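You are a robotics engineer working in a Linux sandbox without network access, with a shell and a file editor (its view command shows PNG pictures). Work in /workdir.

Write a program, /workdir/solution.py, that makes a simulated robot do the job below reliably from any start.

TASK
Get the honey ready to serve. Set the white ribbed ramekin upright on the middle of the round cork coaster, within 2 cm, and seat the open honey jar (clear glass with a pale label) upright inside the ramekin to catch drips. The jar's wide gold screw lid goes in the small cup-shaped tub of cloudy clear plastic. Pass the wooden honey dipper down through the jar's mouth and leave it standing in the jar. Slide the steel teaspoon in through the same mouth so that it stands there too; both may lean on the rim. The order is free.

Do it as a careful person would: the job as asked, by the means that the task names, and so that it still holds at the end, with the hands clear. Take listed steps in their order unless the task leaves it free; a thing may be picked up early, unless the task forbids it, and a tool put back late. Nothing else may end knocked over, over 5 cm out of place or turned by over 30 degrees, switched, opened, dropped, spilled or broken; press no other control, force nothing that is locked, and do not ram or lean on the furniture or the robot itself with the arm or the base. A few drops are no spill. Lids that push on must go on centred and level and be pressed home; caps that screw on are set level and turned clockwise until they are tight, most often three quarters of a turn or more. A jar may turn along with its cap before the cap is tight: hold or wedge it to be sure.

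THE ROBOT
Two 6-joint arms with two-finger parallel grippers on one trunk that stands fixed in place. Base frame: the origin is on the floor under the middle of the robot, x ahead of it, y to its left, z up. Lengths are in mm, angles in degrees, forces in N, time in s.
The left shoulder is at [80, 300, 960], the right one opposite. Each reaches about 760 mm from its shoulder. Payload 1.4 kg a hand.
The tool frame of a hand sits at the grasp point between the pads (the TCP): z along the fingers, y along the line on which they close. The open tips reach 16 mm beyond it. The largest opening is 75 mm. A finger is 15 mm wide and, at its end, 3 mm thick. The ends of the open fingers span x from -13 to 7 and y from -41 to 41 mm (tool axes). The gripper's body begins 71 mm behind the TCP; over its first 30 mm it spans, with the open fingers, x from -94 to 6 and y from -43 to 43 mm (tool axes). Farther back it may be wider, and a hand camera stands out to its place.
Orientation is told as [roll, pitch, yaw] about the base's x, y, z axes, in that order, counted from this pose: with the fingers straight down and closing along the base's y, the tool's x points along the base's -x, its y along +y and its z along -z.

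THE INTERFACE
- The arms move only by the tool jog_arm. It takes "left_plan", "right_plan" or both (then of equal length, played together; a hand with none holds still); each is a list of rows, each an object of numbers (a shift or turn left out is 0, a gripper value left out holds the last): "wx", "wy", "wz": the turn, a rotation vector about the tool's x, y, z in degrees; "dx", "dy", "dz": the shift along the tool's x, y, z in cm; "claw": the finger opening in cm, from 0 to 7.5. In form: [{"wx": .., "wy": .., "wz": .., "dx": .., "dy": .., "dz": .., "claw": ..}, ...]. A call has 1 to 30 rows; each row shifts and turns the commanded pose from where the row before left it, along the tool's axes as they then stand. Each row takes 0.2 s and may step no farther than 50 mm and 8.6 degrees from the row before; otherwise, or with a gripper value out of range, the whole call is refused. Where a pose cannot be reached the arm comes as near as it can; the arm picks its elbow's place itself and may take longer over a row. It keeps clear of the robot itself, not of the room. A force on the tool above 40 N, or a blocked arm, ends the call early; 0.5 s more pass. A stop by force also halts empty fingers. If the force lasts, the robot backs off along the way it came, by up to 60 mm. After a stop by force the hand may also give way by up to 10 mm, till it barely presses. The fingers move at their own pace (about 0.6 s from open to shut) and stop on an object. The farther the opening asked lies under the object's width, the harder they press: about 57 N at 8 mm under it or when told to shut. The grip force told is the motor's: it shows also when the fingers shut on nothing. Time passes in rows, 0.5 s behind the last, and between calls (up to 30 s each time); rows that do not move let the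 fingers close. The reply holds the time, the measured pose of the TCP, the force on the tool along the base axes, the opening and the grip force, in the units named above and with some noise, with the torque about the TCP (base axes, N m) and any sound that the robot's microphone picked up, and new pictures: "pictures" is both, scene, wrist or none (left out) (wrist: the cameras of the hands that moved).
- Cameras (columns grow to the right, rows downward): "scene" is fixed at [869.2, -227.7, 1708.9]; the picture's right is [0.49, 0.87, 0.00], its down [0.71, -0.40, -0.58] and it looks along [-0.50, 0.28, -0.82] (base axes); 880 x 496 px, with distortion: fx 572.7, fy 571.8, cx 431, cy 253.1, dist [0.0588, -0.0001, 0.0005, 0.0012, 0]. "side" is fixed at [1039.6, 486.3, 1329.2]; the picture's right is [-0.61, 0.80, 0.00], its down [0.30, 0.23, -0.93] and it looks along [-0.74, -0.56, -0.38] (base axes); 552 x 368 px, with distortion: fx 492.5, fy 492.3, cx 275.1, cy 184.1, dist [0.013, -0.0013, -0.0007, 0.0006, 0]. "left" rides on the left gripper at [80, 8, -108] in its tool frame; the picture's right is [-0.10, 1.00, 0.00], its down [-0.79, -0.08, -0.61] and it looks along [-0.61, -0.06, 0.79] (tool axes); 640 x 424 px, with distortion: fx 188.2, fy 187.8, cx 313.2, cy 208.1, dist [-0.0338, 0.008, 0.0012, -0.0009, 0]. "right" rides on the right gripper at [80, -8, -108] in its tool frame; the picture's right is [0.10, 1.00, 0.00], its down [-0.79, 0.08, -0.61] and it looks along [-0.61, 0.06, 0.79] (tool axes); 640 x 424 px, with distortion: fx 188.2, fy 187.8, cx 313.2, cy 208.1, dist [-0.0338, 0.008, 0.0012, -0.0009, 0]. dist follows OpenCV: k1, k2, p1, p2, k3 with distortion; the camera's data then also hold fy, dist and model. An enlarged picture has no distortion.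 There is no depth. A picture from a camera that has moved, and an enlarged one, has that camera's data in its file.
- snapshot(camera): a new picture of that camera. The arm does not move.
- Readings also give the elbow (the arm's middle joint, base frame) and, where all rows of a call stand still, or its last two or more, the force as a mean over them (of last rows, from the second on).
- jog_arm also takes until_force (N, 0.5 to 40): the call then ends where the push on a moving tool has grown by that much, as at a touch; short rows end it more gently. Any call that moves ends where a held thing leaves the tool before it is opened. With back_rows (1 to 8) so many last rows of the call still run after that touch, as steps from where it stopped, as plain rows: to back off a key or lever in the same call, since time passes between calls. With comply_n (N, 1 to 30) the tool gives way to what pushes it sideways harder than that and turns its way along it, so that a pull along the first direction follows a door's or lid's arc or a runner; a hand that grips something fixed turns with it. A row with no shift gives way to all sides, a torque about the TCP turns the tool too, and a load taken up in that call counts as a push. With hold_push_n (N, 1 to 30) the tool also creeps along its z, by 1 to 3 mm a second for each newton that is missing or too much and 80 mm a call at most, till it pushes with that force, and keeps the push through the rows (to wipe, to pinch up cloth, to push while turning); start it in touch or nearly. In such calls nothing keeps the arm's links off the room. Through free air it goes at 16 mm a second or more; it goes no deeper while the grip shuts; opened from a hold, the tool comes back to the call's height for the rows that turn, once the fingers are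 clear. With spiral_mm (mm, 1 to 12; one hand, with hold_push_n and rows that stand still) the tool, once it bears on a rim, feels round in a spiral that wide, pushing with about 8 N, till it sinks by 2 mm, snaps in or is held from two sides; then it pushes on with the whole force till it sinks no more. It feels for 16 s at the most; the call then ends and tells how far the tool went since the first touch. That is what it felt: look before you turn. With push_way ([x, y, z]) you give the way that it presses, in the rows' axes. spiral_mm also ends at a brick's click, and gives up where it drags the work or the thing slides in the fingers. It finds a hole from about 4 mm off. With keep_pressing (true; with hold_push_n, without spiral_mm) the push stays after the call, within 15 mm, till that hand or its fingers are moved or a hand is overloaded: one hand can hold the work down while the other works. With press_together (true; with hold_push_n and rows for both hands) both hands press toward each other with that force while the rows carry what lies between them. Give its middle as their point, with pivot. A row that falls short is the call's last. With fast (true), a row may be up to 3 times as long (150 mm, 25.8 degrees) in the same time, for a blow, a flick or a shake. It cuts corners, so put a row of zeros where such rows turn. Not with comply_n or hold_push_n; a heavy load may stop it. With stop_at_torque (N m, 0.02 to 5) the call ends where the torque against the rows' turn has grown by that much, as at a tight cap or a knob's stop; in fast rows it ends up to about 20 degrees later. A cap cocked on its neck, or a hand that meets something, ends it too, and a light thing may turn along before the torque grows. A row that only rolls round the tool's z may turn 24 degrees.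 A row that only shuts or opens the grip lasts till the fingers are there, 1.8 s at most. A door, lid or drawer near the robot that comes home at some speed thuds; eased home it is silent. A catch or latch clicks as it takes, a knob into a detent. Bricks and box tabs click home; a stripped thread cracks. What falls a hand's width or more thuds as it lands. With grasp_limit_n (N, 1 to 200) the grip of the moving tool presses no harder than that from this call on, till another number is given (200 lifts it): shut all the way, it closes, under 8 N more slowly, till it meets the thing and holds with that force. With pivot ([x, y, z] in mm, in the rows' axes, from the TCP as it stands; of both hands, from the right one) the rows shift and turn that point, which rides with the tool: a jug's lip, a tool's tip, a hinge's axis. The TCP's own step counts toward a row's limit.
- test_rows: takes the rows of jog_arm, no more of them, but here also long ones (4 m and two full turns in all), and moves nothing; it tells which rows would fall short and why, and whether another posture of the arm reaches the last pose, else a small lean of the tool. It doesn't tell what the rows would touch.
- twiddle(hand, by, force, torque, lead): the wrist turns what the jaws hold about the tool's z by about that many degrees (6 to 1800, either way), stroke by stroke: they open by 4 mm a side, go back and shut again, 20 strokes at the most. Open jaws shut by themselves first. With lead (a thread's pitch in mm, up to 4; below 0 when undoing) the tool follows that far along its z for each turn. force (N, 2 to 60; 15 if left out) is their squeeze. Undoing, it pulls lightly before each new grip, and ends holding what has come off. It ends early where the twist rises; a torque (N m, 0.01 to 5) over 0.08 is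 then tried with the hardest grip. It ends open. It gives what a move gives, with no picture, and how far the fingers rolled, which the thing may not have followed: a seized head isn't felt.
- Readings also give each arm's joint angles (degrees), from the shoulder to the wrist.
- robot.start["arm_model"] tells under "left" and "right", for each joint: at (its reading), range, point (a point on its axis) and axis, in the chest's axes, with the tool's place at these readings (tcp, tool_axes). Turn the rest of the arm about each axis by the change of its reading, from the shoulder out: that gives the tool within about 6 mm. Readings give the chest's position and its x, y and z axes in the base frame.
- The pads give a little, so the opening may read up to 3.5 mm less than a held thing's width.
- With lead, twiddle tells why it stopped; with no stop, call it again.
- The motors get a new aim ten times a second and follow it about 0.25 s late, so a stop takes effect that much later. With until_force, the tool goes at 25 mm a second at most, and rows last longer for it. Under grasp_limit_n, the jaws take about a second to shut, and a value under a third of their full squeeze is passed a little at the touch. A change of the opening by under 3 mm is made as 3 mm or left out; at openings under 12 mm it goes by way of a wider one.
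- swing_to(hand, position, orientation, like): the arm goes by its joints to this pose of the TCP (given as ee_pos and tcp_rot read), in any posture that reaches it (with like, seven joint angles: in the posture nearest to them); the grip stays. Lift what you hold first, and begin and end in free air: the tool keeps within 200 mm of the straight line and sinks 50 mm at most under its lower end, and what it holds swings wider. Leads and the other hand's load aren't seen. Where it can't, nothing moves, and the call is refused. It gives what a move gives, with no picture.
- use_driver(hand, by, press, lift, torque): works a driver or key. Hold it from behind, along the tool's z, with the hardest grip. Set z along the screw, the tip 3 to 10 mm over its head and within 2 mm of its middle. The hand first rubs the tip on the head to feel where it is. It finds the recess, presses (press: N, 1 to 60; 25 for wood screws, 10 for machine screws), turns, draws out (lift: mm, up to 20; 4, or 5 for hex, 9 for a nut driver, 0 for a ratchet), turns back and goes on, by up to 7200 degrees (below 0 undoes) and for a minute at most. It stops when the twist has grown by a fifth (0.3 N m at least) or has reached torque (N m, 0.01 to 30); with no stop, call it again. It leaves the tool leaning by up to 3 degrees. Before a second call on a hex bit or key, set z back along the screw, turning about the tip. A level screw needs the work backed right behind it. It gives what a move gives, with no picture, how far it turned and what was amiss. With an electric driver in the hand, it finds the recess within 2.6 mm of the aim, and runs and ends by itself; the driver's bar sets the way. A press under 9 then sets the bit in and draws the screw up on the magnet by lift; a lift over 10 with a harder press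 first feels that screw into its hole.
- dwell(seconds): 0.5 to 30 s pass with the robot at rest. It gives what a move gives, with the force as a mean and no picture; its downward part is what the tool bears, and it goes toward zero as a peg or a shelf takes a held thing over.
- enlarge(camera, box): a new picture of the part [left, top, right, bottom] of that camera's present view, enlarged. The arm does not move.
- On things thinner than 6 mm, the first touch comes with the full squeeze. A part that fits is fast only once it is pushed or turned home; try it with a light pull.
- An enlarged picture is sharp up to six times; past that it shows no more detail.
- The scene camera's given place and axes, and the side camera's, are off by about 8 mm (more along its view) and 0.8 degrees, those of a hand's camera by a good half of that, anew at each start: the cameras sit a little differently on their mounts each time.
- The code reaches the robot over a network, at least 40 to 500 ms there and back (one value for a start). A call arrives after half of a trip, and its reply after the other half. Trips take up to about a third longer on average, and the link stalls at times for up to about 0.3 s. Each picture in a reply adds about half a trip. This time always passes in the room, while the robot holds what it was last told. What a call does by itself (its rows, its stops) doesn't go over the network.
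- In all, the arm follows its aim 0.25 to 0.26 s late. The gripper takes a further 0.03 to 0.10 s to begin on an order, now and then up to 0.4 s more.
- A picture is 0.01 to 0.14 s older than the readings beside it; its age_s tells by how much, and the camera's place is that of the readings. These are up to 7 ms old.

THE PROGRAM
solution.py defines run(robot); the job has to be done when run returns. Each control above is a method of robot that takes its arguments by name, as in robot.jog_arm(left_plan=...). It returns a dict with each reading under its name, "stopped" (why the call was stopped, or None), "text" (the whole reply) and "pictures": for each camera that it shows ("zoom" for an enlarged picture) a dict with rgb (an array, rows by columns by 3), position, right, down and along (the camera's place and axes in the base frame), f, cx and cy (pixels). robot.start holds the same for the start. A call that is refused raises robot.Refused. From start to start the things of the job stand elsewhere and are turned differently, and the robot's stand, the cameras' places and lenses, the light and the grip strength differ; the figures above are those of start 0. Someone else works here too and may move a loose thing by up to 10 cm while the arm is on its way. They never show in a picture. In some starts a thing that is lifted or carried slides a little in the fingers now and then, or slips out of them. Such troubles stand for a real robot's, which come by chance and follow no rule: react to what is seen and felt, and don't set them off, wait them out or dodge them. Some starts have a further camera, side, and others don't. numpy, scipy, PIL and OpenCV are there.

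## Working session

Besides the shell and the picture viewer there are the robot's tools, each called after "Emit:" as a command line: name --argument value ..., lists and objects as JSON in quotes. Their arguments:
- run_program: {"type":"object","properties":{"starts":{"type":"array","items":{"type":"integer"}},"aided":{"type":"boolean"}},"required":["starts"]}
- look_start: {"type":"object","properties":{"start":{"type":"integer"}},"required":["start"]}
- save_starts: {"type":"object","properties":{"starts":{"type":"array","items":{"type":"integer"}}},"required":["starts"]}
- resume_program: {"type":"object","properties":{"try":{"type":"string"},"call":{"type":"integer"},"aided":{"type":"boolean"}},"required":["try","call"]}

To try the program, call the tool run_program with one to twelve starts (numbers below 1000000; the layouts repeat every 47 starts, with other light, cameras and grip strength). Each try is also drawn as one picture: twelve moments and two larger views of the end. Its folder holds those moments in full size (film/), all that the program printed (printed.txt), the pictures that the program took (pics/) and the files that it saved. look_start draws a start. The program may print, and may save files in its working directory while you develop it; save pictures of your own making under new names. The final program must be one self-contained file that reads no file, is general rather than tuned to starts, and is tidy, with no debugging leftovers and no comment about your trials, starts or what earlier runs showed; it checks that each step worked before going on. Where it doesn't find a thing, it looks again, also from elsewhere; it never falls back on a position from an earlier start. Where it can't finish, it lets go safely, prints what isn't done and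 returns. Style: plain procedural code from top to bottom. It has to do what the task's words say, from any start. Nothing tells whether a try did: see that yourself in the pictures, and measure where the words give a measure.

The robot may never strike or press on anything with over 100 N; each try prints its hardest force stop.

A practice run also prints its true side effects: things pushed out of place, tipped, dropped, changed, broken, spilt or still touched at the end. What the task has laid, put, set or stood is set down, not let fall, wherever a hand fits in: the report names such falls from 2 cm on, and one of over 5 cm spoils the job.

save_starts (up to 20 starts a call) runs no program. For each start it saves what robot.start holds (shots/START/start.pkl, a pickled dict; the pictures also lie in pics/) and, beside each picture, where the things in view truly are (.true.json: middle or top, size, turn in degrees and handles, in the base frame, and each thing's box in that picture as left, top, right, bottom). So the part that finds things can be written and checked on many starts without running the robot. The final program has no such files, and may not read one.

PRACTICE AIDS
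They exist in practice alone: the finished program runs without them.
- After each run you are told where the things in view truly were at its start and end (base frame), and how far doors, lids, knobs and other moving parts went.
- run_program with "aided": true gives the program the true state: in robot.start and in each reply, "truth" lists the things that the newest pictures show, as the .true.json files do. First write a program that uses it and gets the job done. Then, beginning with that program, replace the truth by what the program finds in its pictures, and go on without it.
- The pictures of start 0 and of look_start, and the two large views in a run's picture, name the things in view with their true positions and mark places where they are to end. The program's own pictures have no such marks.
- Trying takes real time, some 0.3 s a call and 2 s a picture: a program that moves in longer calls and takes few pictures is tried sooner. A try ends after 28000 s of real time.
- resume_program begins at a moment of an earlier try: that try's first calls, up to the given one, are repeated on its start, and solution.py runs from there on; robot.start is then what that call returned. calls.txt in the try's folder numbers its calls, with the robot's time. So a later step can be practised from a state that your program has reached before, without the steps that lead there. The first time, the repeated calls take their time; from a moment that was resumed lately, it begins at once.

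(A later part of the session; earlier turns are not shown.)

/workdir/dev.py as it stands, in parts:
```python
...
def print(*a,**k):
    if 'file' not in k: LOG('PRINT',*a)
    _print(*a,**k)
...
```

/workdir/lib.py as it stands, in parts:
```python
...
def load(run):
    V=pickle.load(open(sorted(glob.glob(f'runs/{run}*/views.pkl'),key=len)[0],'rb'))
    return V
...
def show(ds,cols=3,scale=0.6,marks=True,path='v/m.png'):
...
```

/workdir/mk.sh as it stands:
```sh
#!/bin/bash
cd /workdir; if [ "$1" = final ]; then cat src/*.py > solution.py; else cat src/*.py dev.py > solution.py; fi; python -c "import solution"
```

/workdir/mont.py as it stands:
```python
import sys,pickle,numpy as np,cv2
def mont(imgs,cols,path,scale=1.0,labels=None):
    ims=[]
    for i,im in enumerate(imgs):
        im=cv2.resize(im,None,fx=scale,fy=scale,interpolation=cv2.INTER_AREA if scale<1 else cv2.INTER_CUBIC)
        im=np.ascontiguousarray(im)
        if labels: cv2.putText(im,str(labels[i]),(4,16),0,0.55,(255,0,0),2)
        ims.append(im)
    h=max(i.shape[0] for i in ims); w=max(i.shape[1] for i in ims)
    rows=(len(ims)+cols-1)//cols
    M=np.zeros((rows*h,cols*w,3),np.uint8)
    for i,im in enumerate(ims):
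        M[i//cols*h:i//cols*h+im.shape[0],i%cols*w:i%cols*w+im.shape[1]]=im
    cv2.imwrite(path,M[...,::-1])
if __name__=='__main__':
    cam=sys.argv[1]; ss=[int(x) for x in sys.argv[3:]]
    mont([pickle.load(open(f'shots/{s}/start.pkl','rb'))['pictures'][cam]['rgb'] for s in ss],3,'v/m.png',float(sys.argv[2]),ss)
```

```bash
cd /workdir && cat src/h_*.py src/i_*.py
```

```text
# ---------------------------------------------------------------- planning grasps

# For each thing: the opening to take it with, the grip force and the opening read when it is held.
OPENING = {'ramekin': 34, 'jar': 75, 'lid': 75, 'dipper': 28, 'spoon': 26}
GRIP_FORCE = {'ramekin': 50, 'jar': 40, 'lid': 22, 'dipper': 35, 'spoon': 35}
HELD_WIDTH = {'ramekin': (3, 11), 'jar': (47, 59), 'lid': (54, 63), 'dipper': (3, 12), 'spoon': (1, 11)}
HOVER = {'ramekin': 22, 'jar': 50, 'lid': 10, 'dipper': 106, 'spoon': 106}  # height above its goal to come in at
# Places on a handle: x, z, how far beyond the grasp point it then lies, and the sideways lean that the grip bears.
HANDLE = {'dipper': [(0, -45, 11, 10), (0, 5, 8, 14)], 'spoon': [(3.5, -45, 12, 2.7), (-1.5, -15, 8, 12), (-6, 12, 4, 9)]}
LIFT, BACK = 25, 55
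NO_WAY = 1e4


def tip_drop(tilt):
    """How far the fingertips reach below the grasp point."""
    return 16 * np.cos(np.radians(tilt)) + 6 * np.sin(np.radians(tilt))


def grasps(name, lying):
    """Tool poses, in a thing's own frame, to take it by, and what each costs."""
    if name == 'ramekin':  # by its wall
        found = [(shift(0, y, 39) @ hand_pose(0, tilt), ((tilt - 45) / 10) ** 2) for y in (-41, 41) for tilt in range(33, 61, 3)]
    elif name == 'jar' and lying:
        found = [(shift(0, 0, 91 + abs(tilt - 85) / 10) @ hand_pose(0, tilt) @ spin(Z, flip) @ shift(5, 0, -6), ((tilt - 75) / 25) ** 2)
                 for tilt in (*range(44, 80, 4), *range(84, 135, 10)) for flip in (0, 180)]
    elif name == 'jar':  # by its neck
        found = [(shift(0, 0, 79 + tip_drop(tilt)) @ hand_pose(0, tilt), ((tilt - 58) / 12) ** 2) for tilt in range(44, 80, 4)]
    elif name == 'lid':  # across its sides
        found = [(shift(-6, 0, 2 + tip_drop(tilt)) @ hand_pose(0, tilt), ((tilt - 38) / 12) ** 2) for tilt in range(20, 50, 4)]
    else:  # by the handle, with the fingertips
        found = [(shift(x, 0, z) @ spin(Z, roll) @ spin(Y, 90 + lean) @ spin(Z, flip) @ shift(0, 0, -deep),
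                  (roll / bearable) ** 2 + (lean / 20) ** 2 + (z > -40))
                 for x, z, deep, bearable in HANDLE[name]
                 for roll in (-34, -24, -16, -8, -4, 0, 4, 8, 16, 24, 34) if abs(roll) < 3 * bearable
                 for lean in range(-40, 41, 10) for flip in (0, 180)]
    return np.array([pose for pose, _ in found]), np.array([cost for _, cost in found])


def turned(pose):
    """A round thing's pose in all its turns."""
    return pose[..., None, :, :] @ spin(Z, np.arange(0, 360, 6.0))


def alike(name, pose, lying):
    """The turns of a thing at rest that a hand can take it in."""
    if lying:
        return pose[..., None, :, :] @ spin(Z, np.array([0, -11, 11, -22, 22, -33, 33] if name == 'jar' else [0]))
    return turned(pose)


def reach_cost(job, hand, name, tools, lift, touching=()):
    """How awkward these tool poses are, with the way up from them and the way back."""
    poses = np.stack([tools, shift(UP * lift) @ tools, tools @ shift(0, 0, -BACK)])
    q, room = reach_for(hand, poses)
    room = room.min(0)
    cost = (np.maximum(16 - room, 0) / 5) ** 2 + np.maximum(5 - room, 0) ** 2 + (q[0, ..., 4] / 30) ** 2 + (q[0, ..., 5] / 100) ** 2
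    cost += (name == 'jar') * (tools[..., 2, Y] / 0.35) ** 2  # beside a fallen jar, the lower finger nears the counter
    able = room > -4
    if able.any():
        balls = hand_balls(OPENING[name])
        finger_gap = clearance(job, poses[:, able], balls[:-len(BODY)], (name, 'counter', *touching)).min(0)
        body_gap = clearance(job, poses[:, able], BODY, (name,)).min(0)
        cost[able] += (np.maximum(12 - finger_gap, 0) / 5) ** 2 + (np.maximum(28 - body_gap, 0) / 9) ** 2
        cost[able] += 3 * np.maximum(4 - finger_gap, 0) ** 2 + 3 * np.maximum(10 - body_gap, 0) ** 2
    return cost + NO_WAY * (~able | (cost > 120))


def goals(job, name, hand):
    """Poses in which a hand could let a thing go at its destination, and what each costs."""
    seat = job.places[INTO[name]][:3, 3]
    if name == 'lid':  # the fingers are too wide for the tub and stay just above its rim
        tilts = np.array([0, 8, 16, 24, 32])
        poses = turned(shift(seat + UP * (HEIGHT['tub'] + 9)))[:, None] @ spin(Y, -tilts)
        return poses.reshape(-1, 4, 4), np.tile((tilts / 12) ** 2, len(poses))
    seat = shift(seat + UP * FLOOR[INTO[name]])
    if name == 'ramekin':  # far out, it may come down on its near edge and a little short
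        tilts = np.arange(0, 13, 3)
        poses = turned(seat)[:, None] @ shift(-0.6 * tilts, 0, RADIUS[name] * np.sin(np.radians(tilts))) @ spin(Y, -tilts)
        return poses.reshape(-1, 4, 4), np.tile((tilts / 4) ** 2, len(poses))
    if name == 'jar':
        return turned(seat), np.zeros(len(turned(seat)))
    toward = heading(seat[:3, 3] - shoulder(hand))
    if name == 'dipper':  # head to one side and handle to the other, as the spoon's hand will come at it
        other = 'left' if job.places.get('spoon', seat)[1, 3] > 0 else 'right'
        toward = heading(seat[:3, 3] - shoulder(other)) - 90 * SIDE[other]
    leans = np.array([8, 14, 20] if name == 'dipper' else [0, 6])
    poses = turned(seat @ spin(Z, toward) @ shift(leans, 0, 0) @ spin(Y, 180 - leans) @ shift(0, 0, -70))
    return poses.reshape(-1, 4, 4), np.repeat(((leans - leans.mean()) / 6) ** 2, poses.shape[1])


def goal_cost(job, hand, name, poses, held):
    """Cost of bringing a thing, held by these grasps, to these poses at its destination."""
    return reach_cost(job, hand, name, poses[:, None] @ held, HOVER[name], () if name in UTENSILS else (INTO[name],))


def ways_to_take(job, name, starts, held, dislike):
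    """Cost of taking a thing straight to its destination, for each hand, start and grasp."""
    costs = []
    for hand in SIDE:
        poses, extra = goals(job, name, hand)
        onward = (goal_cost(job, hand, name, poses, held) + extra[:, None]).min(0) + dislike
        cost = np.full((len(starts), len(held)), NO_WAY)
        useful = onward < NO_WAY
        cost[:, useful] = reach_cost(job, hand, name, starts[:, None] @ held[useful], LIFT) + onward[useful]
        costs.append(cost)
    return np.array(costs)


def free_places(job, name, lying):
    """Poses in which a thing could be put down on bare counter, among the things as they first stood."""
    x, y = (a.ravel() for a in np.meshgrid(np.arange(WORK_LOW[0], WORK_HIGH[0], 30), np.arange(WORK_LOW[1], WORK_HIGH[1], 30)))
    poses = on_counter(name, x[:, None], y[:, None], np.arange(0, 360, 20.0) if lying else None).reshape(-1, 4, 4)
    balls = thing_balls(name, np.eye(4))
    gap = np.minimum(clearance(job, poses, balls, (name, 'counter')), 45)
    keep = (overhang(job, apply(poses, balls[:, :3])).max(-1) < 0) & (gap > 20)
    poses, gap = poses[keep], gap[keep]
    if lying:
        floor = apply(inverse(LYING[name]), np.array([[x, y, 0] for x in range(-80, 81, 20) for y in (-25, 0, 25)]))
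    else:
        floor = [[r * np.cos(a), r * np.sin(a), 0] for r in (20, 40, 60) for a in np.arange(12) * np.pi / 6]
    bare = np.max([sample(view['bare'], *pixels(view, poses, floor)) for view in job.overviews], axis=0).mean(-1)
    here = length(poses[:, :3, 3] - job.places[name][:3, 3])
    return poses[bare > 0.85], (((45 - gap) / 12) ** 2 + 20 * (1 - bare) + here / 200)[bare > 0.85]


def plan(job, name, turns):
    """The best way to move a thing on: to its destination, or else (less gladly with each turn) to where it can be taken better."""
    lying = lies(name, job.places[name])
    held, dislike = grasps(name, lying)
    starts = alike(name, job.places[name], lying)
    cost = ways_to_take(job, name, starts, held, dislike)
    stop = None
    if cost.min() > 9:
        stops, extra = free_places(job, name, lying)
        stops = alike(name, stops, lying)
        onward = ways_to_take(job, name, stops.reshape(-1, 4, 4), held, dislike).min((0, 2)).reshape(stops.shape[:2]).min(1) + extra
        if onward.min(initial=NO_WAY) < NO_WAY:  # a place from which it has to be moved once more is better than none
            onward = np.minimum(onward, extra + np.min([length(stops[:, 0, :3, 3] - shoulder(hand)) for hand in SIDE], axis=0) / 10)
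        order, count = np.argsort(onward), max(70 // stops.shape[1], 8 + 12 * lying)
        best = np.concatenate([order[:count], order[count::len(order) // count + 1]])
        stops, onward = stops[best].reshape(-1, 4, 4), np.repeat(onward[best], stops.shape[1])
        put = np.array([reach_cost(job, hand, name, stops[:, None] @ held, LIFT) + 2 * onward[:, None] for hand in SIDE])
        take = np.array([reach_cost(job, hand, name, starts[:, None] @ held, LIFT) for hand in SIDE])
        via = take + put.min(1, keepdims=True, initial=NO_WAY) + dislike
        if via.min() < min(2 * cost.min() - 10 - 6 * max(turns - 1, 0), NO_WAY):
            cost = via
            h, _, g = np.unravel_index(cost.argmin(), cost.shape)
            stop = stops[put[h, :, g].argmin()]
    h, s, g = np.unravel_index(cost.argmin(), cost.shape)
    return SimpleNamespace(name=name, hand=list(SIDE)[h], grasp=inverse(job.places[name]) @ starts[s] @ held[g],
                           held=held[g], stop=stop, cost=cost.min())


# ---------------------------------------------------------------- picking up and putting down

NOSE = {name: [0, 0, 60 * (name in UTENSILS), 1] for name in INTO}  # the part that goes in first
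JAR_INSIDE = np.array([(4, 32), (62, 32), (78, 25.5), (84, 24), (96, 24), (99, 60)]).T  # height and radius
UTENSIL_BALLS = {
    'dipper': np.array([(0, 0, z, r) for r, z in WALLS['dipper'][:-2]] + [(0, 0, z, 4) for z in (-46, -14, 3)]),
    'spoon': np.array([(x, side * r, z, 1) for x, (r, z) in zip(SPOON_ARCH, WALLS['spoon']) for side in (-1, 1)]
                      + [(2, 0, 38, 4), (3, 0, 48, 4), (1, 0, 58, 4)]),
}


def holds(job, hand):
    return job.held is not None and HELD_WIDTH[job.held][0] < job.reply[hand + '_width'] < HELD_WIDTH[job.held][1]


def tip_height(pose, opening):
    """Height of the lowest fingertip corner above the counter."""
    return apply(pose, np.array([(x, y * opening / 2, 16) for x in (-8, 6) for y in (-1, 1)]))[:, 2].min() - COUNTER


def check_grip(job, hand):
    if not holds(job, hand):
        raise Mishap(f'the {job.held} is not in the fingers')


def second_opinion(job, hand, pose):
    """How much better the other cameras show the held thing in this pose than where it was thought to be."""
    name, poses = job.held, (pose, tool(job, hand) @ job.in_hand)
    points = np.concatenate([surroundings(name, pose, 25) for pose in poses])
    views = [view for camera in job.mount if camera != hand and (view := take_view(job, camera, points))]
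    new, old = (sum(refine([view], name, pose, [5, 5, 5, 2, 2, 2], 8, 2, 0.01)[1] for view in views) for pose in poses)
    return (new - old) / max(len(views), 1)


def see_in_hand(job, hand, proof=-0.03):
    """Makes sure that the thing is still held; the hand's own camera tells how a utensil sits in the fingers.
    A wide swing is believed only if the other cameras give so much proof of it."""
    check_grip(job, hand)
    if job.held not in UTENSILS:
        return
    name, pose = job.held, tool(job, hand)
    view, pinch = take_view(job, hand, surroundings(name, pose @ job.in_hand, 40)), pose @ shift(FINGERTIPS)
    from_pinch = shift(-FINGERTIPS) @ job.in_hand
    guesses = [(pose @ job.in_hand, 0.6)]  # each with the score that it needs
    edge_on = name == 'spoon' and job.reply[hand + '_width'] < 3.2
    if not edge_on:  # it may have swung or slid
        slips = spin(Y, np.arange(-90, 91, 3.0))[:, None] @ shift(np.arange(-20, 21, 4.0)[:, None] * from_pinch[:3, Z])
        poses = pinch @ slips.reshape(-1, 4, 4) @ from_pinch
        guesses.append((poses[match(view, name, poses, 2).argmax()], 0.63))
    elif abs(from_pinch[1, Y]) > 0.7:  # the spoon has rolled over onto the flats of its handle
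        handle = from_pinch[:3, :3] @ [-0.17, 0, 0.985]
        guesses = [(pinch @ twist([0, 0, 0, *(roll * handle)]) @ from_pinch, 0) for roll in (-90, 90)]
    best = 0
    for guess, need in guesses:
        seen, score = refine([view], name, guess, [1, 1.5, 1, 3, 0, 3] if edge_on else [4, 1.5, 3, 5, 4, 3], 10, 2, 0.004, pinch)
        swung = angle_between(seen[:3, Z], (pose @ job.in_hand)[:3, Z]) > 25
        if score - need > best and (not swung or second_opinion(job, hand, seen) > proof):
            best, job.in_hand = score - need, inverse(pose) @ seen


def sight_target(job, step):
    """Brings the hand up to a thing. Returns the thing's pose as the hand's own camera has it."""
    name, hand, back, place = step.name, step.hand, BACK, job.places[step.name]
    steeper = max(angle_between((place @ step.grasp)[:3, Z], -UP) - 52, 0)  # so that the camera looks down on it
    for _ in range(4):
        travel(job, hand, place @ step.grasp @ spin(Y, steeper) @ shift(0, 0, -back))
        seen = look_at(job, hand, name, 40)
        if seen is None and back > BACK:
            deny(job, name, f'the {name} is no longer where it was')
        if seen is None:
            back += 45
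            continue
        moved, place = length((seen - place)[:3, 3]), seen
        if moved > 32:
            raise Mishap(f'the {name} has moved')
        if moved < 10:
            break
    if steeper or back > BACK:
        settle(job, hand, place @ step.grasp @ shift(0, 0, -BACK), 4)
    return place


def pick_up(job, step):
    name, hand = step.name, step.hand
    set_fingers(job, hand, OPENING[name])
    place = sight_target(job, step)
    goal = place @ step.grasp
    if name in ('ramekin', 'jar'):
        settle(job, hand, goal @ shift(0, 0, -35), 2.5)
        settle(job, hand, goal, 2.0, slack=2.5)
    else:  # flat things are taken with the fingertips on the counter
        goal = shift(UP * (rise_of(name, place) - tip_height(goal, OPENING[name]))) @ goal
        settle(job, hand, shift(UP * 22) @ goal, 1.5, FINGERTIPS)
        height = touch_down(job, hand, goal, FINGERTIPS)
        if height > 18:
            raise Mishap(f'the fingers met something above the {name}')
        place = shift(UP * height) @ place
        if name == 'spoon':  # the tips of a leaning hand rise as they close, and the handle is thin
            set_fingers(job, hand, 14)
            touch_down(job, hand, shift(UP * (height - 2)) @ goal, FINGERTIPS, press=4)
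    set_fingers(job, hand, 0, GRIP_FORCE[name])
    job.held, job.taken_at = name, tool(job, hand)
    job.in_hand = inverse(job.taken_at) @ place @ step.grasp @ inverse(step.held)
    if not holds(job, hand):
        deny(job, name, f'the fingers missed the {name}')
    settle(job, hand, shift(UP * LIFT) @ job.taken_at, 6)
    check_grip(job, hand)


def let_go(job, hand, opening):
    """Eases off, opens the fingers and backs away."""
    glide(job, hand, shift(UP * -3) @ tool(job, hand))
    if job.held in job.places:
        put_on_map(job, job.held, tool(job, hand) @ job.in_hand)
    job.held = None
    for _ in range(3):
        width = set_fingers(job, hand, opening)
        if width > opening - 4:
            break
        set_fingers(job, hand, max(width - 4, 0), 5)  # caught inside a rim
        settle(job, hand, shift(UP * 12) @ tool(job, hand), 5)
    settle(job, hand, tool(job, hand) @ shift(0, 0, -BACK), 10)


def set_down(job, hand, goal):
    """Puts the held thing on the counter, with the hand in this pose."""
    name = job.held
    travel(job, hand, shift(UP * LIFT) @ goal)
    touch_down(job, hand, goal)
    let_go(job, hand, OPENING[name])
    put_on_map(job, name, at_rest(name, job.places[name]))


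def line_up(job, hand):
    """Corrects where the held thing hangs from how the other cameras see it over its destination. Returns by how much."""
    name, pose = job.held, tool(job, hand) @ job.in_hand
    views = views_at_seat(job, name, pose, hand)
    seen, score = refine(views, name, pose, [6, 6, 3, 3, 3, 3], 12, 3, 0.005) if views else (pose, 0)
    if score < 0.25:
        return 0.0
    job.in_hand = inverse(tool(job, hand)) @ seen
    return length((seen - pose)[:3] @ NOSE[name])


def way_in(job, hand):
    """The pose in which to let the held thing go at its destination, and the slope of the way to it."""
    name, held = job.held, inverse(job.in_hand)
    poses, extra = goals(job, name, hand)
    cost = goal_cost(job, hand, name, poses, held[None])[:, 0] + extra
    pose, way = poses[cost.argmin()], UP
    if name in UTENSILS:
        pose, way = way_into_jar(job, hand, pose)
    if goal_cost(job, hand, name, pose[None], held[None]).min() >= NO_WAY:
        raise Mishap(f'the {name} cannot be brought to its place as it is held')
    return pose, way


def way_into_jar(job, hand, pose):
    """A utensil's pose near this one, and the slope of the way to it, that keep it clearest of the glass and the other."""
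    name, held = job.held, inverse(job.in_hand)
    tip, balls = shift(pose[:3] @ [0, 0, 70, 1]), UTENSIL_BALLS[name]
    others = ('counter', *(other for other in job.places if other == name or other not in UTENSILS))
    spread = np.array([10, 10, 0, 4, 4, 15, 6, 6] if name == 'spoon' else [3, 3, 0, 2, 2, 5, 3, 3])

    def path(v):
        return tip @ twist(v[..., :6]) @ inverse(tip) @ pose, pose[:3, Z] / pose[2, Z] + (v[..., [6, 7, 2]] - v[..., :3]) / 70

    def score(v, _):
        end, way = path(v)
        poses = shift(np.linspace(0, 100, 14)[:, None, None] * way) @ end
        p = apply(inverse(job.places['jar']) @ poses, balls[:, :3])
        wall = (np.interp(p[..., 2], *JAR_INSIDE) - length(p[..., :2]) - balls[:, 3]).min((0, 2))
        other = clearance(job, poses, balls, others).min(0)
        awkward = reach_cost(job, hand, name, end @ held, HOVER[name]) % NO_WAY
        return -8 * np.exp(-wall / 3) - 4 * np.exp(-other / 3) - awkward / 5 - 0.1 * length(v / (spread + 1e-6)) ** 2

    return path(climb(score, spread, 10, 2))


def nose_miss(job, hand, pose):
    """How far the held thing's nose is from where it would be in this pose."""
    return (pose - tool(job, hand) @ job.in_hand)[:3] @ NOSE[job.held]


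def hover(job, hand, pose):
    """Brings the held thing into a pose just over its destination. Returns whether it has got there."""
    name, planned = job.held, job.in_hand
    travel(job, hand, shift(UP * 6) @ pose @ inverse(planned))
    see_in_hand(job, hand)
    least_room = min(reach_for(hand, pose @ inverse(planned))[1] - 1.5, 5)
    for _ in range(4):
        swung = name in UTENSILS and angle_between(planned[:3, Z], job.in_hand[:3, Z]) > 14
        if swung or reach_for(hand, pose @ inverse(job.in_hand))[1] < least_room:
            return False
        settle(job, hand, pose @ inverse(job.in_hand), 2, job.in_hand[:3] @ NOSE[name])
        if line_up(job, hand) < 3:
            break
    settle(job, hand, pose @ inverse(job.in_hand), 1.2, job.in_hand[:3] @ NOSE[name])
    return length(nose_miss(job, hand, pose)[:2]) < 3.5


def go_down(job, hand, end, way, leeway):
    """Lowers the held thing into its last pose. Returns whether it has got that near; if not, it is lifted again."""
    name = job.held
    goal, nose = end @ inverse(job.in_hand), job.in_hand[:3] @ NOSE[name]
    if name == 'lid':
        settle(job, hand, goal, 1.5, nose, 2.5)
        return holds(job, hand)
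    height = touch_down(job, hand, goal, nose, way, -2 if name in UTENSILS else 2)
    see_in_hand(job, hand, 0.12)  # seen through the glass, it is easily mistaken
    if height < leeway and length(nose_miss(job, hand, end)) < leeway + 10:
        return True
    glide(job, hand, shift(way * HOVER[name]) @ goal)
    see_in_hand(job, hand)
    return False


def deliver(job, hand):
    """Brings the held thing to its destination and lets it go there."""
    name = job.held
    see_in_hand(job, hand)
    for leeway in (16, 16, 19, 25, 35) if name in UTENSILS else (10,) * 5:
        end, way = way_in(job, hand)
        if hover(job, hand, shift(way * HOVER[name]) @ end) and go_down(job, hand, end, way, leeway):
            let_go(job, hand, OPENING[name])
            job.done.add(name)
            return
        for other in job.done.intersection(UTENSILS):  # it may have been pushed aside
            is_home(job, other, hand)
    raise Mishap(f'the {name} does not go down into its place')


def withdraw(job, hand):
    """Parks a hand. What it still holds goes back to where it was taken from, or else onto whatever lies below."""
    for attempt in range(4):
        try:
            if holds(job, hand) and attempt < 2:
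                set_down(job, hand, job.taken_at)
            elif holds(job, hand):
                touch_down(job, hand, shift(UP * (job.taken_at - tool(job, hand))[2, 3]) @ tool(job, hand))
                let_go(job, hand, OPENING[job.held])
            elif job.held:
                forget(job, job.held)
                set_fingers(job, hand, OPENING[job.held])
                job.held = None
            if attempt < 3 and clearance(job, tool(job, hand), hand_balls(job.reply[hand + '_width'])) < 15:
                glide(job, hand, tool(job, hand) @ shift(0, 0, -BACK))
            return park(job, hand)
        except (Mishap, job.robot.Refused) as mishap:
            print(f'While drawing back: {mishap}.')
            restart_command(job, hand)
    raise Mishap(f'the {hand} arm cannot draw back')
```

```bash
cd /workdir && cat src/j_*.py dev.py lg.sh ed.py
```

```text
# ---------------------------------------------------------------- the job

ORDER = ('lid', 'ramekin', 'jar', 'dipper', 'spoon')
SECTORS = [(hand, np.array([x, SIDE[hand] * y, COUNTER])) for x, y in ((520, 250), (620, 60), (430, 60)) for hand in SIDE]
MOST_TURNS = 12  # for one thing


def new_job(robot):
    job = SimpleNamespace(robot=robot, reply=robot.start, arm={}, places={}, done=set(), denied=[], overviews=[], known_counter=None,
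                          held=None, in_hand=None, taken_at=None, mark={}, marks=[], sightings=[],
                          joint_error={hand: np.zeros(6) for hand in SIDE}, finger_shift={hand: np.zeros(3) for hand in SIDE})
    job.mount = {camera: (inverse(read_pose(robot.start, camera)) if camera in SIDE else np.eye(4)) @ stated_pose(picture)
                 for camera, picture in robot.start['pictures'].items()}
    job.camera_error = {camera: np.zeros(6) for camera in job.mount}
    return job


def get_ready(job):
    """Draws the arms back, finds the things, and calibrates cameras and arms on them."""
    for hand in SIDE:
        restart_command(job, hand)
        pose = tool(job, hand)
        glide(job, hand, shift(-35, 0, max(COUNTER + 100 - pose[2, 3], 0)) @ pose, 25)
        park(job, hand)
    job.overviews = [take_view(job, camera, WORK_AREA) for camera in fixed_cameras(job)]
    for name in SHOWS:
        search(job, name, job.overviews[:1])
    for view in job.overviews[1:]:
        sight_all(job, view, 30)
    centre = np.mean([pose[:3, 3] for pose in job.places.values()] or [[*(WORK_LOW + WORK_HIGH) / 2, COUNTER]], axis=0)
    for hand in SIDE:
        look_round(job, hand, centre + [0, 30 * SIDE[hand], 0])
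    survey(job)


def survey(job):
    """With the arms parked, checks that each thing is where the map has it, and looks for those that are not."""
    job.overviews = [take_view(job, camera, WORK_AREA) for camera in fixed_cameras(job)]
    for name in ('lid', 'tub', *UTENSILS, 'jar', 'ramekin', 'coaster'):
        if any(name in beneath(other) for other in job.done):
            continue  # it is known by what it bears
        delivered = name in job.done
        if delivered:
            if is_home(job, name):
                follow(job, name)
                continue
            forget(job, name)
        elif name in job.places and any(look_at(job, camera, name, 25) is not None for camera in fixed_cameras(job)):
            continue
        if not search(job, name, job.overviews) and name not in job.places and is_home(job, name, weak=delivered):
            job.done.add(name)
    for hand, target in SECTORS:
        if len(job.places) < len(SHOWS):
            look_round(job, hand, target)
    if job.known_counter is None:
        if not job.places:
            raise Mishap('none of the things is to be seen')
        middles = np.array([pose[:2, 3] for pose in job.places.values()])
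        job.known_counter = middles.min(0) - [12, 60], middles.max(0) + [30, 60]
    for name in SHOWS:
        if name not in job.places:
            search(job, name, job.overviews, weak=True)


def next_step(job, turns):
    """A plan for the first thing that can be moved on; one that keeps failing waits for the others."""
    for name in sorted(ORDER, key=lambda name: turns[name] // 4):
        if name in job.places and name not in job.done and is_ready(job, name) and turns[name] < MOST_TURNS:
            step = plan(job, name, turns[name])
            if step.cost < NO_WAY:
                turns[name] += 1
                return step
    return None


def carry_out(job, step):
    try:
        pick_up(job, step)
        if step.stop is None:
            deliver(job, step.hand)
        else:
            set_down(job, step.hand, step.stop @ step.held)
    except Mishap as mishap:
        print(f'Trying again: {mishap}.')
    withdraw(job, step.hand)


def run(robot):
    job, turns = new_job(robot), dict.fromkeys(ORDER, 0)
    try:
        get_ready(job)
        while step := next_step(job, turns):
            carry_out(job, step)
            survey(job)
    except (Mishap, robot.Refused) as trouble:
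        print(f'Giving up: {trouble}.')
    for name in ORDER:
        if name not in job.done:
            print(f'Not done: the {name} is not at the {INTO[name]}.')


# ======== dev wrapper (never part of the final program)
import pickle, time, traceback
np.set_printoptions(precision=1, suppress=True, linewidth=200)
TN={'ramekin':'ramekin','coaster':'coaster','jar':'honey jar','lid':'lid','tub':'clear plastic tub','dipper':'honey dipper','spoon':'teaspoon'}
DEV=SimpleNamespace(f=None,truth={},job=None,n=0,calls=0,views=[],t0=time.time(),depth=0)
def LOG(*a):
    if DEV.f is None: DEV.f=open('log.txt','w')
    t=DEV.job.reply.get('time_s',0) if DEV.job else 0
    print(f'[{DEV.calls:3d} {t:4.0f}]',*[round(float(x),2) if isinstance(x,(float,np.floating)) else x for x in a],file=DEV.f,flush=True)
def _truth(r):
    for o in r.get('truth') or []:
        for n in TN:
            if o['name']==TN[n] and 'centre' in o and 'size' in o: DEV.truth[n]=o
def TRUE(n): return np.array(DEV.truth[n]['centre']) if n in DEV.truth else np.full(3,np.nan)
def ERR(n,pose): return middle(n,pose)-TRUE(n)
NOSIDE=False
class _Robot:
    def __init__(s,robot): s.r=robot; s.start=robot.start; s.Refused=robot.Refused; _truth(robot.start); s.fill()
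    def fill(s):
        s.start=dict(s.start); s.start['pictures']=dict(s.start.get('pictures') or {})
        if 'left' not in s.start['pictures'] or 'scene' not in s.start['pictures']:
            s.start['pictures']={}; DEV.resumed=True
            for c in ('scene','right','left','side'):
                try: r=s.r.snapshot(camera=c); _truth(r); s.start['pictures'][c]=r['pictures'][c]
                except s.Refused: pass
        if NOSIDE: s.start['pictures'].pop('side',None)
    def __getattr__(s,k):
        def call(**a):
            r=getattr(s.r,k)(**a); DEV.calls+=1; _truth(r)
            if k=='enlarge': DEV.pic=r['pictures']['zoom']
            if 'out of reach' in r.get('text',''): LOG('REACH',[l[-60:] for l in r['text'].split('\n') if 'out of reach' in l])
            if r.get('stopped'): LOG('STOPPED',r['stopped'])
            if 'ound' in r.get('text','') or 'thud' in r.get('text',''): LOG('SOUND',[l for l in r['text'].split('\n') if 'ound' in l or 'thud' in l][:2])
            return r
        return call
def wrap(name,after=None,before=None):
    f=globals()[name]
    def g(*a,**k):
        if a and isinstance(a[0],SimpleNamespace): DEV.job=a[0]
        b=before(*a,**k) if before else None
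        r=f(*a,**k)
        if after:
            try: after(r,b,*a,**k)
            except Exception as e: LOG('logfail',name,repr(e))
        return r
    globals()[name]=g
def _view(r,b,job,camera,points,box=None):
    if r is None: return
    import inspect
    who=[f.function for f in inspect.stack()[2:8] if f.function!='g'][0]
    DEV.views.append(dict(call=DEV.calls,who=who,camera=camera,pose=r['pose'].copy(),q=r['q'],target=np.mean(points,axis=0),
        jpg=cv2.imencode('.png',DEV.pic['rgb'])[1],f=DEV.pic['f'],cx=DEV.pic['cx'],cy=DEV.pic['cy'],clear=np.packbits(r['clear']>0.5),
        places={n:p.copy() for n,p in job.places.items()},held=job.held,in_hand=job.in_hand,tools={h:tool(job,h) for h in SIDE},
        width={h:job.reply[h+'_width'] for h in SIDE},truth=dict(DEV.truth),done=set(job.done)))
wrap('take_view',_view)
def _map(job): return ' '.join(f"{n[:3]}{ERR(n,p)[:2]}" for n,p in job.places.items())
wrap('search',lambda r,b,job,name,views,weak=False:LOG('search',name,weak*'WEAK',views[0]['camera'],r,DEV.spots[-1:],ERR(name,job.places[name]) if r else ''))
wrap('look_round',lambda r,b,job,hand,t:LOG('look_round',hand,'je',job.joint_error[hand],'fs',job.finger_shift[hand],'n',sum(s[0]==hand for s in job.sightings),_map(job)))
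wrap('look_at',lambda r,b,job,camera,name,*a:LOG('look_at',camera,name,DEV.spots[-1],'seen-map',None if r is None else (r-job.places[name])[:3,3],'err',ERR(name,job.places[name])))
wrap('plan',lambda r,b,job,name,turns:LOG('PLAN',name,r.hand,'cost',r.cost,'tilt',angle_between((job.places[name]@r.grasp)[:3,Z],-UP),'held',r.held[:3,3],'stop',None if r.stop is None else r.stop[:2,3]))
wrap('settle',lambda r,b,job,hand,goal,within=1.5,point=(0,0,0),slack=4:LOG(' settle',DEV.calls-b,'miss',shortfall(job,hand,goal,point),'trim',job.arm[hand].trim[1:4]),lambda *a,**k:DEV.calls)
wrap('touch_down',lambda r,b,job,hand,goal,point=(0,0,0),*a,**k:LOG(' touch',DEV.calls-b,'at',r,'miss',shortfall(job,hand,goal,point),'F',np.array(job.reply[hand+'_contact_force'])),lambda *a,**k:DEV.calls)
wrap('set_fingers',lambda r,b,job,hand,o,force=200:LOG(' fingers',o,'->',r,job.reply[hand+'_grip_force']))
def _held(job,hand):
    P=tool(job,hand)@job.in_hand; n=job.held
    return 'err',ERR(n,P),'tilt',angle_between(P[:3,Z],UP),DEV.truth.get(n,{}).get('tilt'),'w',job.reply[hand+'_width']
DEV.score=0
def _sc(r,b,*a,**k): DEV.score=r[1]
wrap('refine',_sc)
def _spot(r,b,view,name,*a): DEV.spots.append(f'{name[:3]}{r[1]:.2f}')
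DEV.spots=[]; wrap('spot',_spot); wrap('sight',_spot)
wrap('second_opinion',lambda r,b,*a:LOG(' OPINION',r))
wrap('see_in_hand',lambda r,b,job,hand,*a:LOG(' in_hand',DEV.score,'change',untwist(inverse(b)@job.in_hand),*_held(job,hand)) if job.held in UTENSILS else None,lambda job,hand,*a:job.in_hand.copy())
def _lu(r,b,job,hand):
    P=tool(job,hand)@job.in_hand; n=job.held
    LOG(' line_up',r,'score',DEV.score,'pre',b,'relerr',ERR(n,P)-ERR(INTO[n],job.places[INTO[n]]),'tilt',angle_between(P[:3,Z],UP),DEV.truth.get(n,{}).get('tilt'))
wrap('line_up',_lu,lambda job,hand:ERR(job.held,tool(job,hand)@job.in_hand)-ERR(INTO[job.held],job.places[INTO[job.held]]))
DEV.seat=[]
wrap('set_right',lambda r,b,job,v,names:DEV.seat.append(f"{v['camera'][:2]} {r[1]:.2f}{(apply(inverse(v['pose']),job.places[names[0]][None,:3,3])-apply(inverse(r[0]),job.places[names[0]][None,:3,3]))[0,:2].round()}"))
wrap('views_at_seat',lambda r,b,job,name,pose,busy=None:LOG('  seat',*DEV.seat),lambda *a,**k:DEV.seat.clear())
wrap('see_at_home',_sc)
wrap('is_home',lambda r,b,job,n,busy=None,weak=False:LOG('home',n,r,DEV.score,'relerr',ERR(n,job.places[n])-ERR(INTO[n],job.places[INTO[n]]) if r else '','true rel',TRUE(n)-TRUE(INTO[n]),DEV.truth.get(n,{}).get('tilt')))
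_print=print
def print(*a,**k):
    if 'file' not in k: LOG('PRINT',*a)
    _print(*a,**k)
wrap('way_in',lambda r,b,job,hand:LOG(' way_in tip',r[0][:3]@[0,0,70*(job.held in UTENSILS),1]-job.places[INTO[job.held]][:3,3],'axis',r[0][:3,Z]*100,'way',r[1]*100))
DEV.q=[]
wrap('drive',lambda r,b,job,hand,path:DEV.q.append((DEV.calls,hand,job.held,job.arm[hand].aim.copy(),job.arm[hand].lead.copy(),job.arm[hand].trim.copy(),joint_angles(hand,read_pose(job.reply,hand)),len(path))))
def _trim(r,b,job,hand,goal,point,gain):
    if gain==0.5: DEV.steps.append(shortfall(job,hand,goal,point)[:2].round(1).tolist()+[round((tool(job,hand)[2]@[*point,1])-900,1)])
wrap('trim',_trim); DEV.steps=[]
wrap('touch_down',lambda *a,**k:LOG('   steps',str(np.array(DEV.steps).tolist()).replace(',','')),lambda *a,**k:DEV.steps.clear())
_ih=is_home; DEV.fh=set()
def _false(r,b,job):
    if not DEV.truth: return
    for n in ORDER:
        if n not in job.done and n in job.places and is_ready(job,n) and n not in ('lid','ramekin') and (n,'dipper' in job.done) not in DEV.fh:
            DEV.fh.add((n,'dipper' in job.done))
            keep=dict(job.places),dict(job.mark); LOG('falsehome:'); _ih(job,n); job.places,job.mark=keep
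wrap('survey',_false)
DEV.resumed=False; DEV.seeded=set(); _search=search
def search(job,name,*a,**k):
    if name in DEV.seeded and job.known_counter is None: return True
    return _search(job,name,*a,**k)
def _seed(job):
    if not DEV.resumed: return
    for n in ('lid','ramekin','jar'):
        if length((TRUE(n)-TRUE(INTO[n]))[:2])<20:
            for m in (n,INTO[n]): job.places[m]=shift(TRUE(m)-UP*HEIGHT[m]/2); DEV.seeded.add(m)
            job.done.add(n)
    LOG('SEEDED',DEV.seeded)
wrap('get_ready',None,_seed)
_run=run
def run(robot):
    try: _run(_Robot(robot))
    except Exception: LOG(traceback.format_exc()); print('EXC',traceback.format_exc().strip().split('\n')[-1])
    finally:
        LOG('END real',time.time()-DEV.t0,'pics',len(DEV.views)); pickle.dump(DEV.views,open('views.pkl','wb')); pickle.dump(DEV.q,open('q.pkl','wb'))
#!/bin/bash
# lg.sh run-prefix [tail lines] [grep -v pattern]
grep -v '^ *File\|^    \|^$' runs/$1/log.txt | grep -v "${3:-zzzz}" | cut -c1-${4:-210} | tail -${2:-1000}
def sub(f,a,b,n=1):
    import glob
    f=glob.glob(f'/workdir/src/{f}_*.py')[0] if len(f)==1 else f
    s=open(f).read(); assert s.count(a)>=1,(f,a); assert n==0 or s.count(a)==1,('many',f,a); open(f,'w').write(s.replace(a,b))
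```

```bash
cd /workdir && ./mk.sh; head -40 runs/035_start52/log.txt | cut -c1-260; cat lib.py; ls runs/035_start52 | head; cat sm.py
```

```text
[ 12   13] search coaster  scene False ['coa0.30'] 
[ 13   13] search dipper  scene True ['dip0.73'] [21.3 22.2 -3.7]
[ 18   13] search lid  scene True ['lid0.21'] [21.4 10.  -0. ]
[ 19   13] search ramekin  scene True ['ram0.73'] [14.5 16.3 -0. ]
[ 24   13] search jar  scene True ['jar0.26'] [21.3 11.5 -0. ]
[ 25   13] search spoon  scene True ['spo0.72'] [18.2  0.  -0. ]
[ 30   13] search tub  scene True ['tub0.21'] [  55.5 -284.1    0. ]
[ 33   27] search coaster  left True ['coa0.93'] [12.   4.5  0. ]
[ 39   42] look_round left je [ 1.5 -0.5  0.8 -1.1 -3.   0.2] fs [ 0.4 -1.3  1.4] n 11 dip[ 6.  14.4] lid[5.4 4.5] ram[ 1.8 10.1] jar[6.3 4.5] spo[ 2.4 -5.2] tub[  42.9 -290.2] coa[2.5 6.4]
[ 47   60] look_round right je [ 1.1  0.  -0.3 -1.2 -2.4 -0.4] fs [-0.3 -3.4  0.6] n 14 dip[8.1 8.6] lid[6.9 1.5] ram[5.6 3.7] jar[6.2 1.7] spo[ 0.9 -3.6] tub[  45.6 -295.5] coa[5.  2.2]
[ 49   60] look_at scene lid lid0.67 seen-map [-1.9 -1.2 -0. ] err [ 6.9  1.5 -0. ]
[ 50   60] look_at scene tub tub0.48 seen-map [-4.5 -2.  -0. ] err [  45.6 -295.5    0. ]
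[ 51   60] look_at scene dipper dip0.77 seen-map [ 0.2 -0.9 -0. ] err [ 8.1  8.6 -3.7]
[ 52   60] look_at scene spoon spo0.75 seen-map [ 1.1 -0.1 -0. ] err [ 0.9 -3.6 -0. ]
[ 53   60] look_at scene jar jar0.60 seen-map [-1.3 -0.   0. ] err [ 6.2  1.7 -0. ]
[ 54   60] look_at scene ramekin ram0.77 seen-map [-0.5  1.4 -0. ] err [ 5.6  3.7 -0. ]
[ 55   60] look_at scene coaster coa0.73 seen-map [-0.5  0.2  0. ] err [5.  2.2 0. ]
[ 55   60] PLAN lid right cost 0.39 tilt 44.0 held [-6.   0.  17.7] stop None
[ 56   64]  fingers 75 -> 75.0 0.1
[ 58   72]  settle 1 miss [ 2.2 -0.3 -0.5] trim [0. 0. 0.]
[ 59   72] look_at right lid lid0.76 seen-map [ 3.3  4.9 -1.6] err [7.8 4.8 0. ]
[ 60   74]  settle 1 miss [0.2 1.  0.2] trim [0. 0. 0.]
[ 67   80]  touch 7 at 3.39 miss [-0.6 -0.7 -3.4] F [3.6 0.6 6.2]
[ 67   80]    steps [[-1.1 0.1 23.7] [-0.1 0.7 18.5] [-0.2 0.0 13.4] [-0.6 -0.6 10.7]]
[ 68   82]  fingers 0 -> 58.0 20.9
[ 69   84]  settle 1 miss [1.3 0.6 5.4] trim [-0.   0.   0.2]
[ 69   84]  way_in tip [ 0.  0. 81.] axis [  0.   0. 100.] way [  0.   0. 100.]
[ 71   91]  settle 1 miss [-1.5  0.6  3.6] trim [-0.   0.   0.2]
[ 72   92]  settle 1 miss [-0.3  1.   3.1] trim [-0.   0.   0.2]
[ 74   92]   seat sc 1.10[-1. 10.] le 0.66[35.  1.]
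[ 74   92]  line_up 13.79 score 0.64 pre [-29.6 293.   -0.1] relerr [-24.6 305.3  -0.1] tilt 3.82 0
[ 75   94]  settle 1 miss [ 0.2 -0.6  2.3] trim [-0.   0.   0.2]
[ 77   94]   seat sc 1.09[ 4. 10.] le 0.35[11. 22.]
[ 77   94]  line_up 2.02 score 0.66 pre [-24.1 304.6  -1.3] relerr [-25.1 307.1  -0.3] tilt 4.12 4
[ 79   97]  settle 2 miss [0.3 0.  0.2] trim [-0.  -0.1  0. ]
[ 82   99]  settle 3 miss [-0.1  0.3  1.5] trim [-0.5 -0.2  0.2]
[ 84  102]  fingers 75 -> 75.0 0.0
[ 85  104]  settle 1 miss [-0.1 -1.  -3.2] trim [-0.5 -0.2  0.2]
[ 91  109]   seat sc 0.55[-2.  3.] ri 1.03[-28.  21.] le 0.37[11. 20.]
[ 91  109] home lid False 0.29 relerr  true rel [   6. -309.  -21.] 180
import pickle,json,glob,time,sys
for f in sorted(glob.glob('/workdir/src/[a-z]_*.py')): exec(compile(open(f).read(),f,'exec'))
from mont import mont
np.set_printoptions(precision=2,suppress=True,linewidth=200)
TN={'ramekin':'ramekin','coaster':'coaster','jar':'honey jar','lid':'lid','tub':'clear plastic tub','dipper':'honey dipper','spoon':'teaspoon'}
def nominal(p):
    T=shift(p['position']); T[:3,:3]=Rotation.from_matrix(np.array([p['right'],p['down'],p['along']]).T).as_matrix(); return T
def undist(p):
    if 'dist' not in p: return p
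    K=np.array([[p['f'],0,p['cx']],[0,p['fy'],p['cy']],[0,0,1]]); K2=K.copy(); K2[1,1]=p['f']
    q=dict(p); q['rgb']=cv2.undistort(p['rgb'],K,np.array(p['dist']),None,K2); del q['dist']; return q
def tru(things,n):
    o=[o for o in things if o['name']==TN[n] and 'centre' in o and 'size' in o]
    return on_counter(n,*o[0]['centre'][:2],o[0]['yaw'] if n in UTENSILS else None) if o else None
def draw(im,view,name,pose,col=(255,0,0),r=1):
    eye=inverse(pose)[:3]@view['pose'][:,3]
    if name!='spoon': pose=pose@spin(Z,np.degrees(np.arctan2(eye[1],eye[0])))
    for u,v in zip(*pixels(view,pose,outline(name,length(eye[:2]))[0])):
        if abs(u)<5e3 and abs(v)<5e3: cv2.circle(im,(int(round(u)),int(round(v))),r,col,-1)
    return im
def load(run):
    V=pickle.load(open(sorted(glob.glob(f'runs/{run}*/views.pkl'),key=len)[0],'rb'))
    return V
def mkview(d):
    rgb=cv2.imdecode(d['jpg'],1); v=make_view({'rgb':rgb,'f':d['f'],'cx':d['cx'],'cy':d['cy']},d['pose'],d['target'])
    v['clear']=np.unpackbits(d['clear'])[:rgb.shape[0]*rgb.shape[1]].reshape(rgb.shape[:2]).astype(np.float32); v.update(camera=d['camera'],q=d['q']); return v
def show(ds,cols=3,scale=0.6,marks=True,path='v/m.png'):
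    ims=[];lab=[]
    for d in ds:
        v=mkview(d); im=v['rgb'].astype(np.uint8).copy()
        if marks:
            im[v['clear']<0.5]=im[v['clear']<0.5]*0.8+[0,0,50]
            for n,p in d['places'].items():
                if n!=d['held']: draw(im,v,n,p,(0,200,0))
            if d['held']:
                h=min(SIDE,key=lambda h:length((d['tools'][h]-shift(550,0,950))[:3,3])); draw(im,v,d['held'],d['tools'][h]@d['in_hand'])
        s=scale*640/max(im.shape[:2]); ims.append(cv2.resize(im,None,fx=s,fy=s,interpolation=cv2.INTER_AREA)); lab.append(f"{d['call']} {d['who']} {d['camera']}")
    mont(ims,cols,path,1.0,lab)
calls.txt
film
film.png
log.txt
pics
printed.txt
q.pkl
solution.py
views.pkl
import sys,glob,re
for f in sorted(glob.glob(f'runs/{sys.argv[1]}_*/log.txt'),key=lambda f:int(re.search(r'start(\d+)',f)[1])):
    L=open(f).read().split('\n'); s=int(re.search(r'start(\d+)',f)[1])
    plans=' '.join(l.split('PLAN')[1].split()[0][:3]+('>' if 'None' not in l else '') for l in L if 'PLAN' in l)
    ev=[l[1:4].strip()+':'+re.sub(r'.*(PRINT|OPINION)','',l).replace('Trying again: ','').replace('stopped: stopped in row','')[:48] for l in L if 'PRINT' in l or 'OPINION' in l]
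    print(s,f'L{s%47}',[l for l in L if 'END' in l][0][:11] if any('END' in l for l in L) else '?',plans,'| ways',sum('way_in' in l for l in L),'| weak',sum('WEAK' in l for l in L)); 
    for e in ev[:8]: print('     ',e)
```

```bash
cd /workdir && cat > t36.py <<'E'
from lib import *
V=load('035_start52')
print([(i,d['call'],d['who'],d['camera']) for i,d in enumerate(V[:45])])
ds=[V[0]]+[d for d in V if 26<=d['call']<=30]
show(ds,3,0.75,False)
print({n:(o['centre']) for n,o in V[0]['truth'].items()})
E
python t36.py
```

```text
[(0, 7, 'get_ready', 'scene'), (1, 8, 'search', 'scene'), (2, 9, 'search', 'scene'), (3, 10, 'search', 'scene'), (4, 11, 'search', 'scene'), (5, 12, 'search', 'scene'), (6, 13, 'search', 'scene'), (7, 14, 'search', 'scene'), (8, 15, 'search', 'scene'), (9, 16, 'search', 'scene'), (10, 17, 'search', 'scene'), (11, 18, 'search', 'scene'), (12, 19, 'search', 'scene'), (13, 20, 'search', 'scene'), (14, 21, 'search', 'scene'), (15, 22, 'search', 'scene'), (16, 23, 'search', 'scene'), (17, 24, 'search', 'scene'), (18, 25, 'search', 'scene'), (19, 26, 'search', 'scene'), (20, 27, 'search', 'scene'), (21, 28, 'search', 'scene'), (22, 29, 'search', 'scene'), (23, 30, 'search', 'scene'), (24, 32, 'look_round', 'left'), (25, 33, 'search', 'left'), (26, 35, 'look_round', 'left'), (27, 37, 'look_round', 'left'), (28, 41, 'look_round', 'right'), (29, 43, 'look_round', 'right'), (30, 45, 'look_round', 'right'), (31, 48, 'survey', 'scene'), (32, 49, 'look_at', 'scene'), (33, 50, 'look_at', 'scene'), (34, 51, 'look_at', 'scene'), (35, 52, 'look_at', 'scene'), (36, 53, 'look_at', 'scene'), (37, 54, 'look_at', 'scene'), (38, 55, 'look_at', 'scene'), (39, 59, 'look_at', 'right'), (40, 73, 'views_at_seat', 'scene'), (41, 74, 'views_at_seat', 'left'), (42, 76, 'views_at_seat',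 'scene'), (43, 77, 'views_at_seat', 'left'), (44, 88, 'survey', 'scene')]
{'ramekin': [582.0, -197.0, 923.0], 'coaster': [616.0, -34.0, 903.0], 'jar': [452.0, -33.0, 948.0], 'lid': [460.0, 110.0, 907.0], 'tub': [570.0, 110.0, 936.0], 'dipper': [441.0, -240.0, 912.0], 'spoon': [522.0, 363.0, 907.0]}
```

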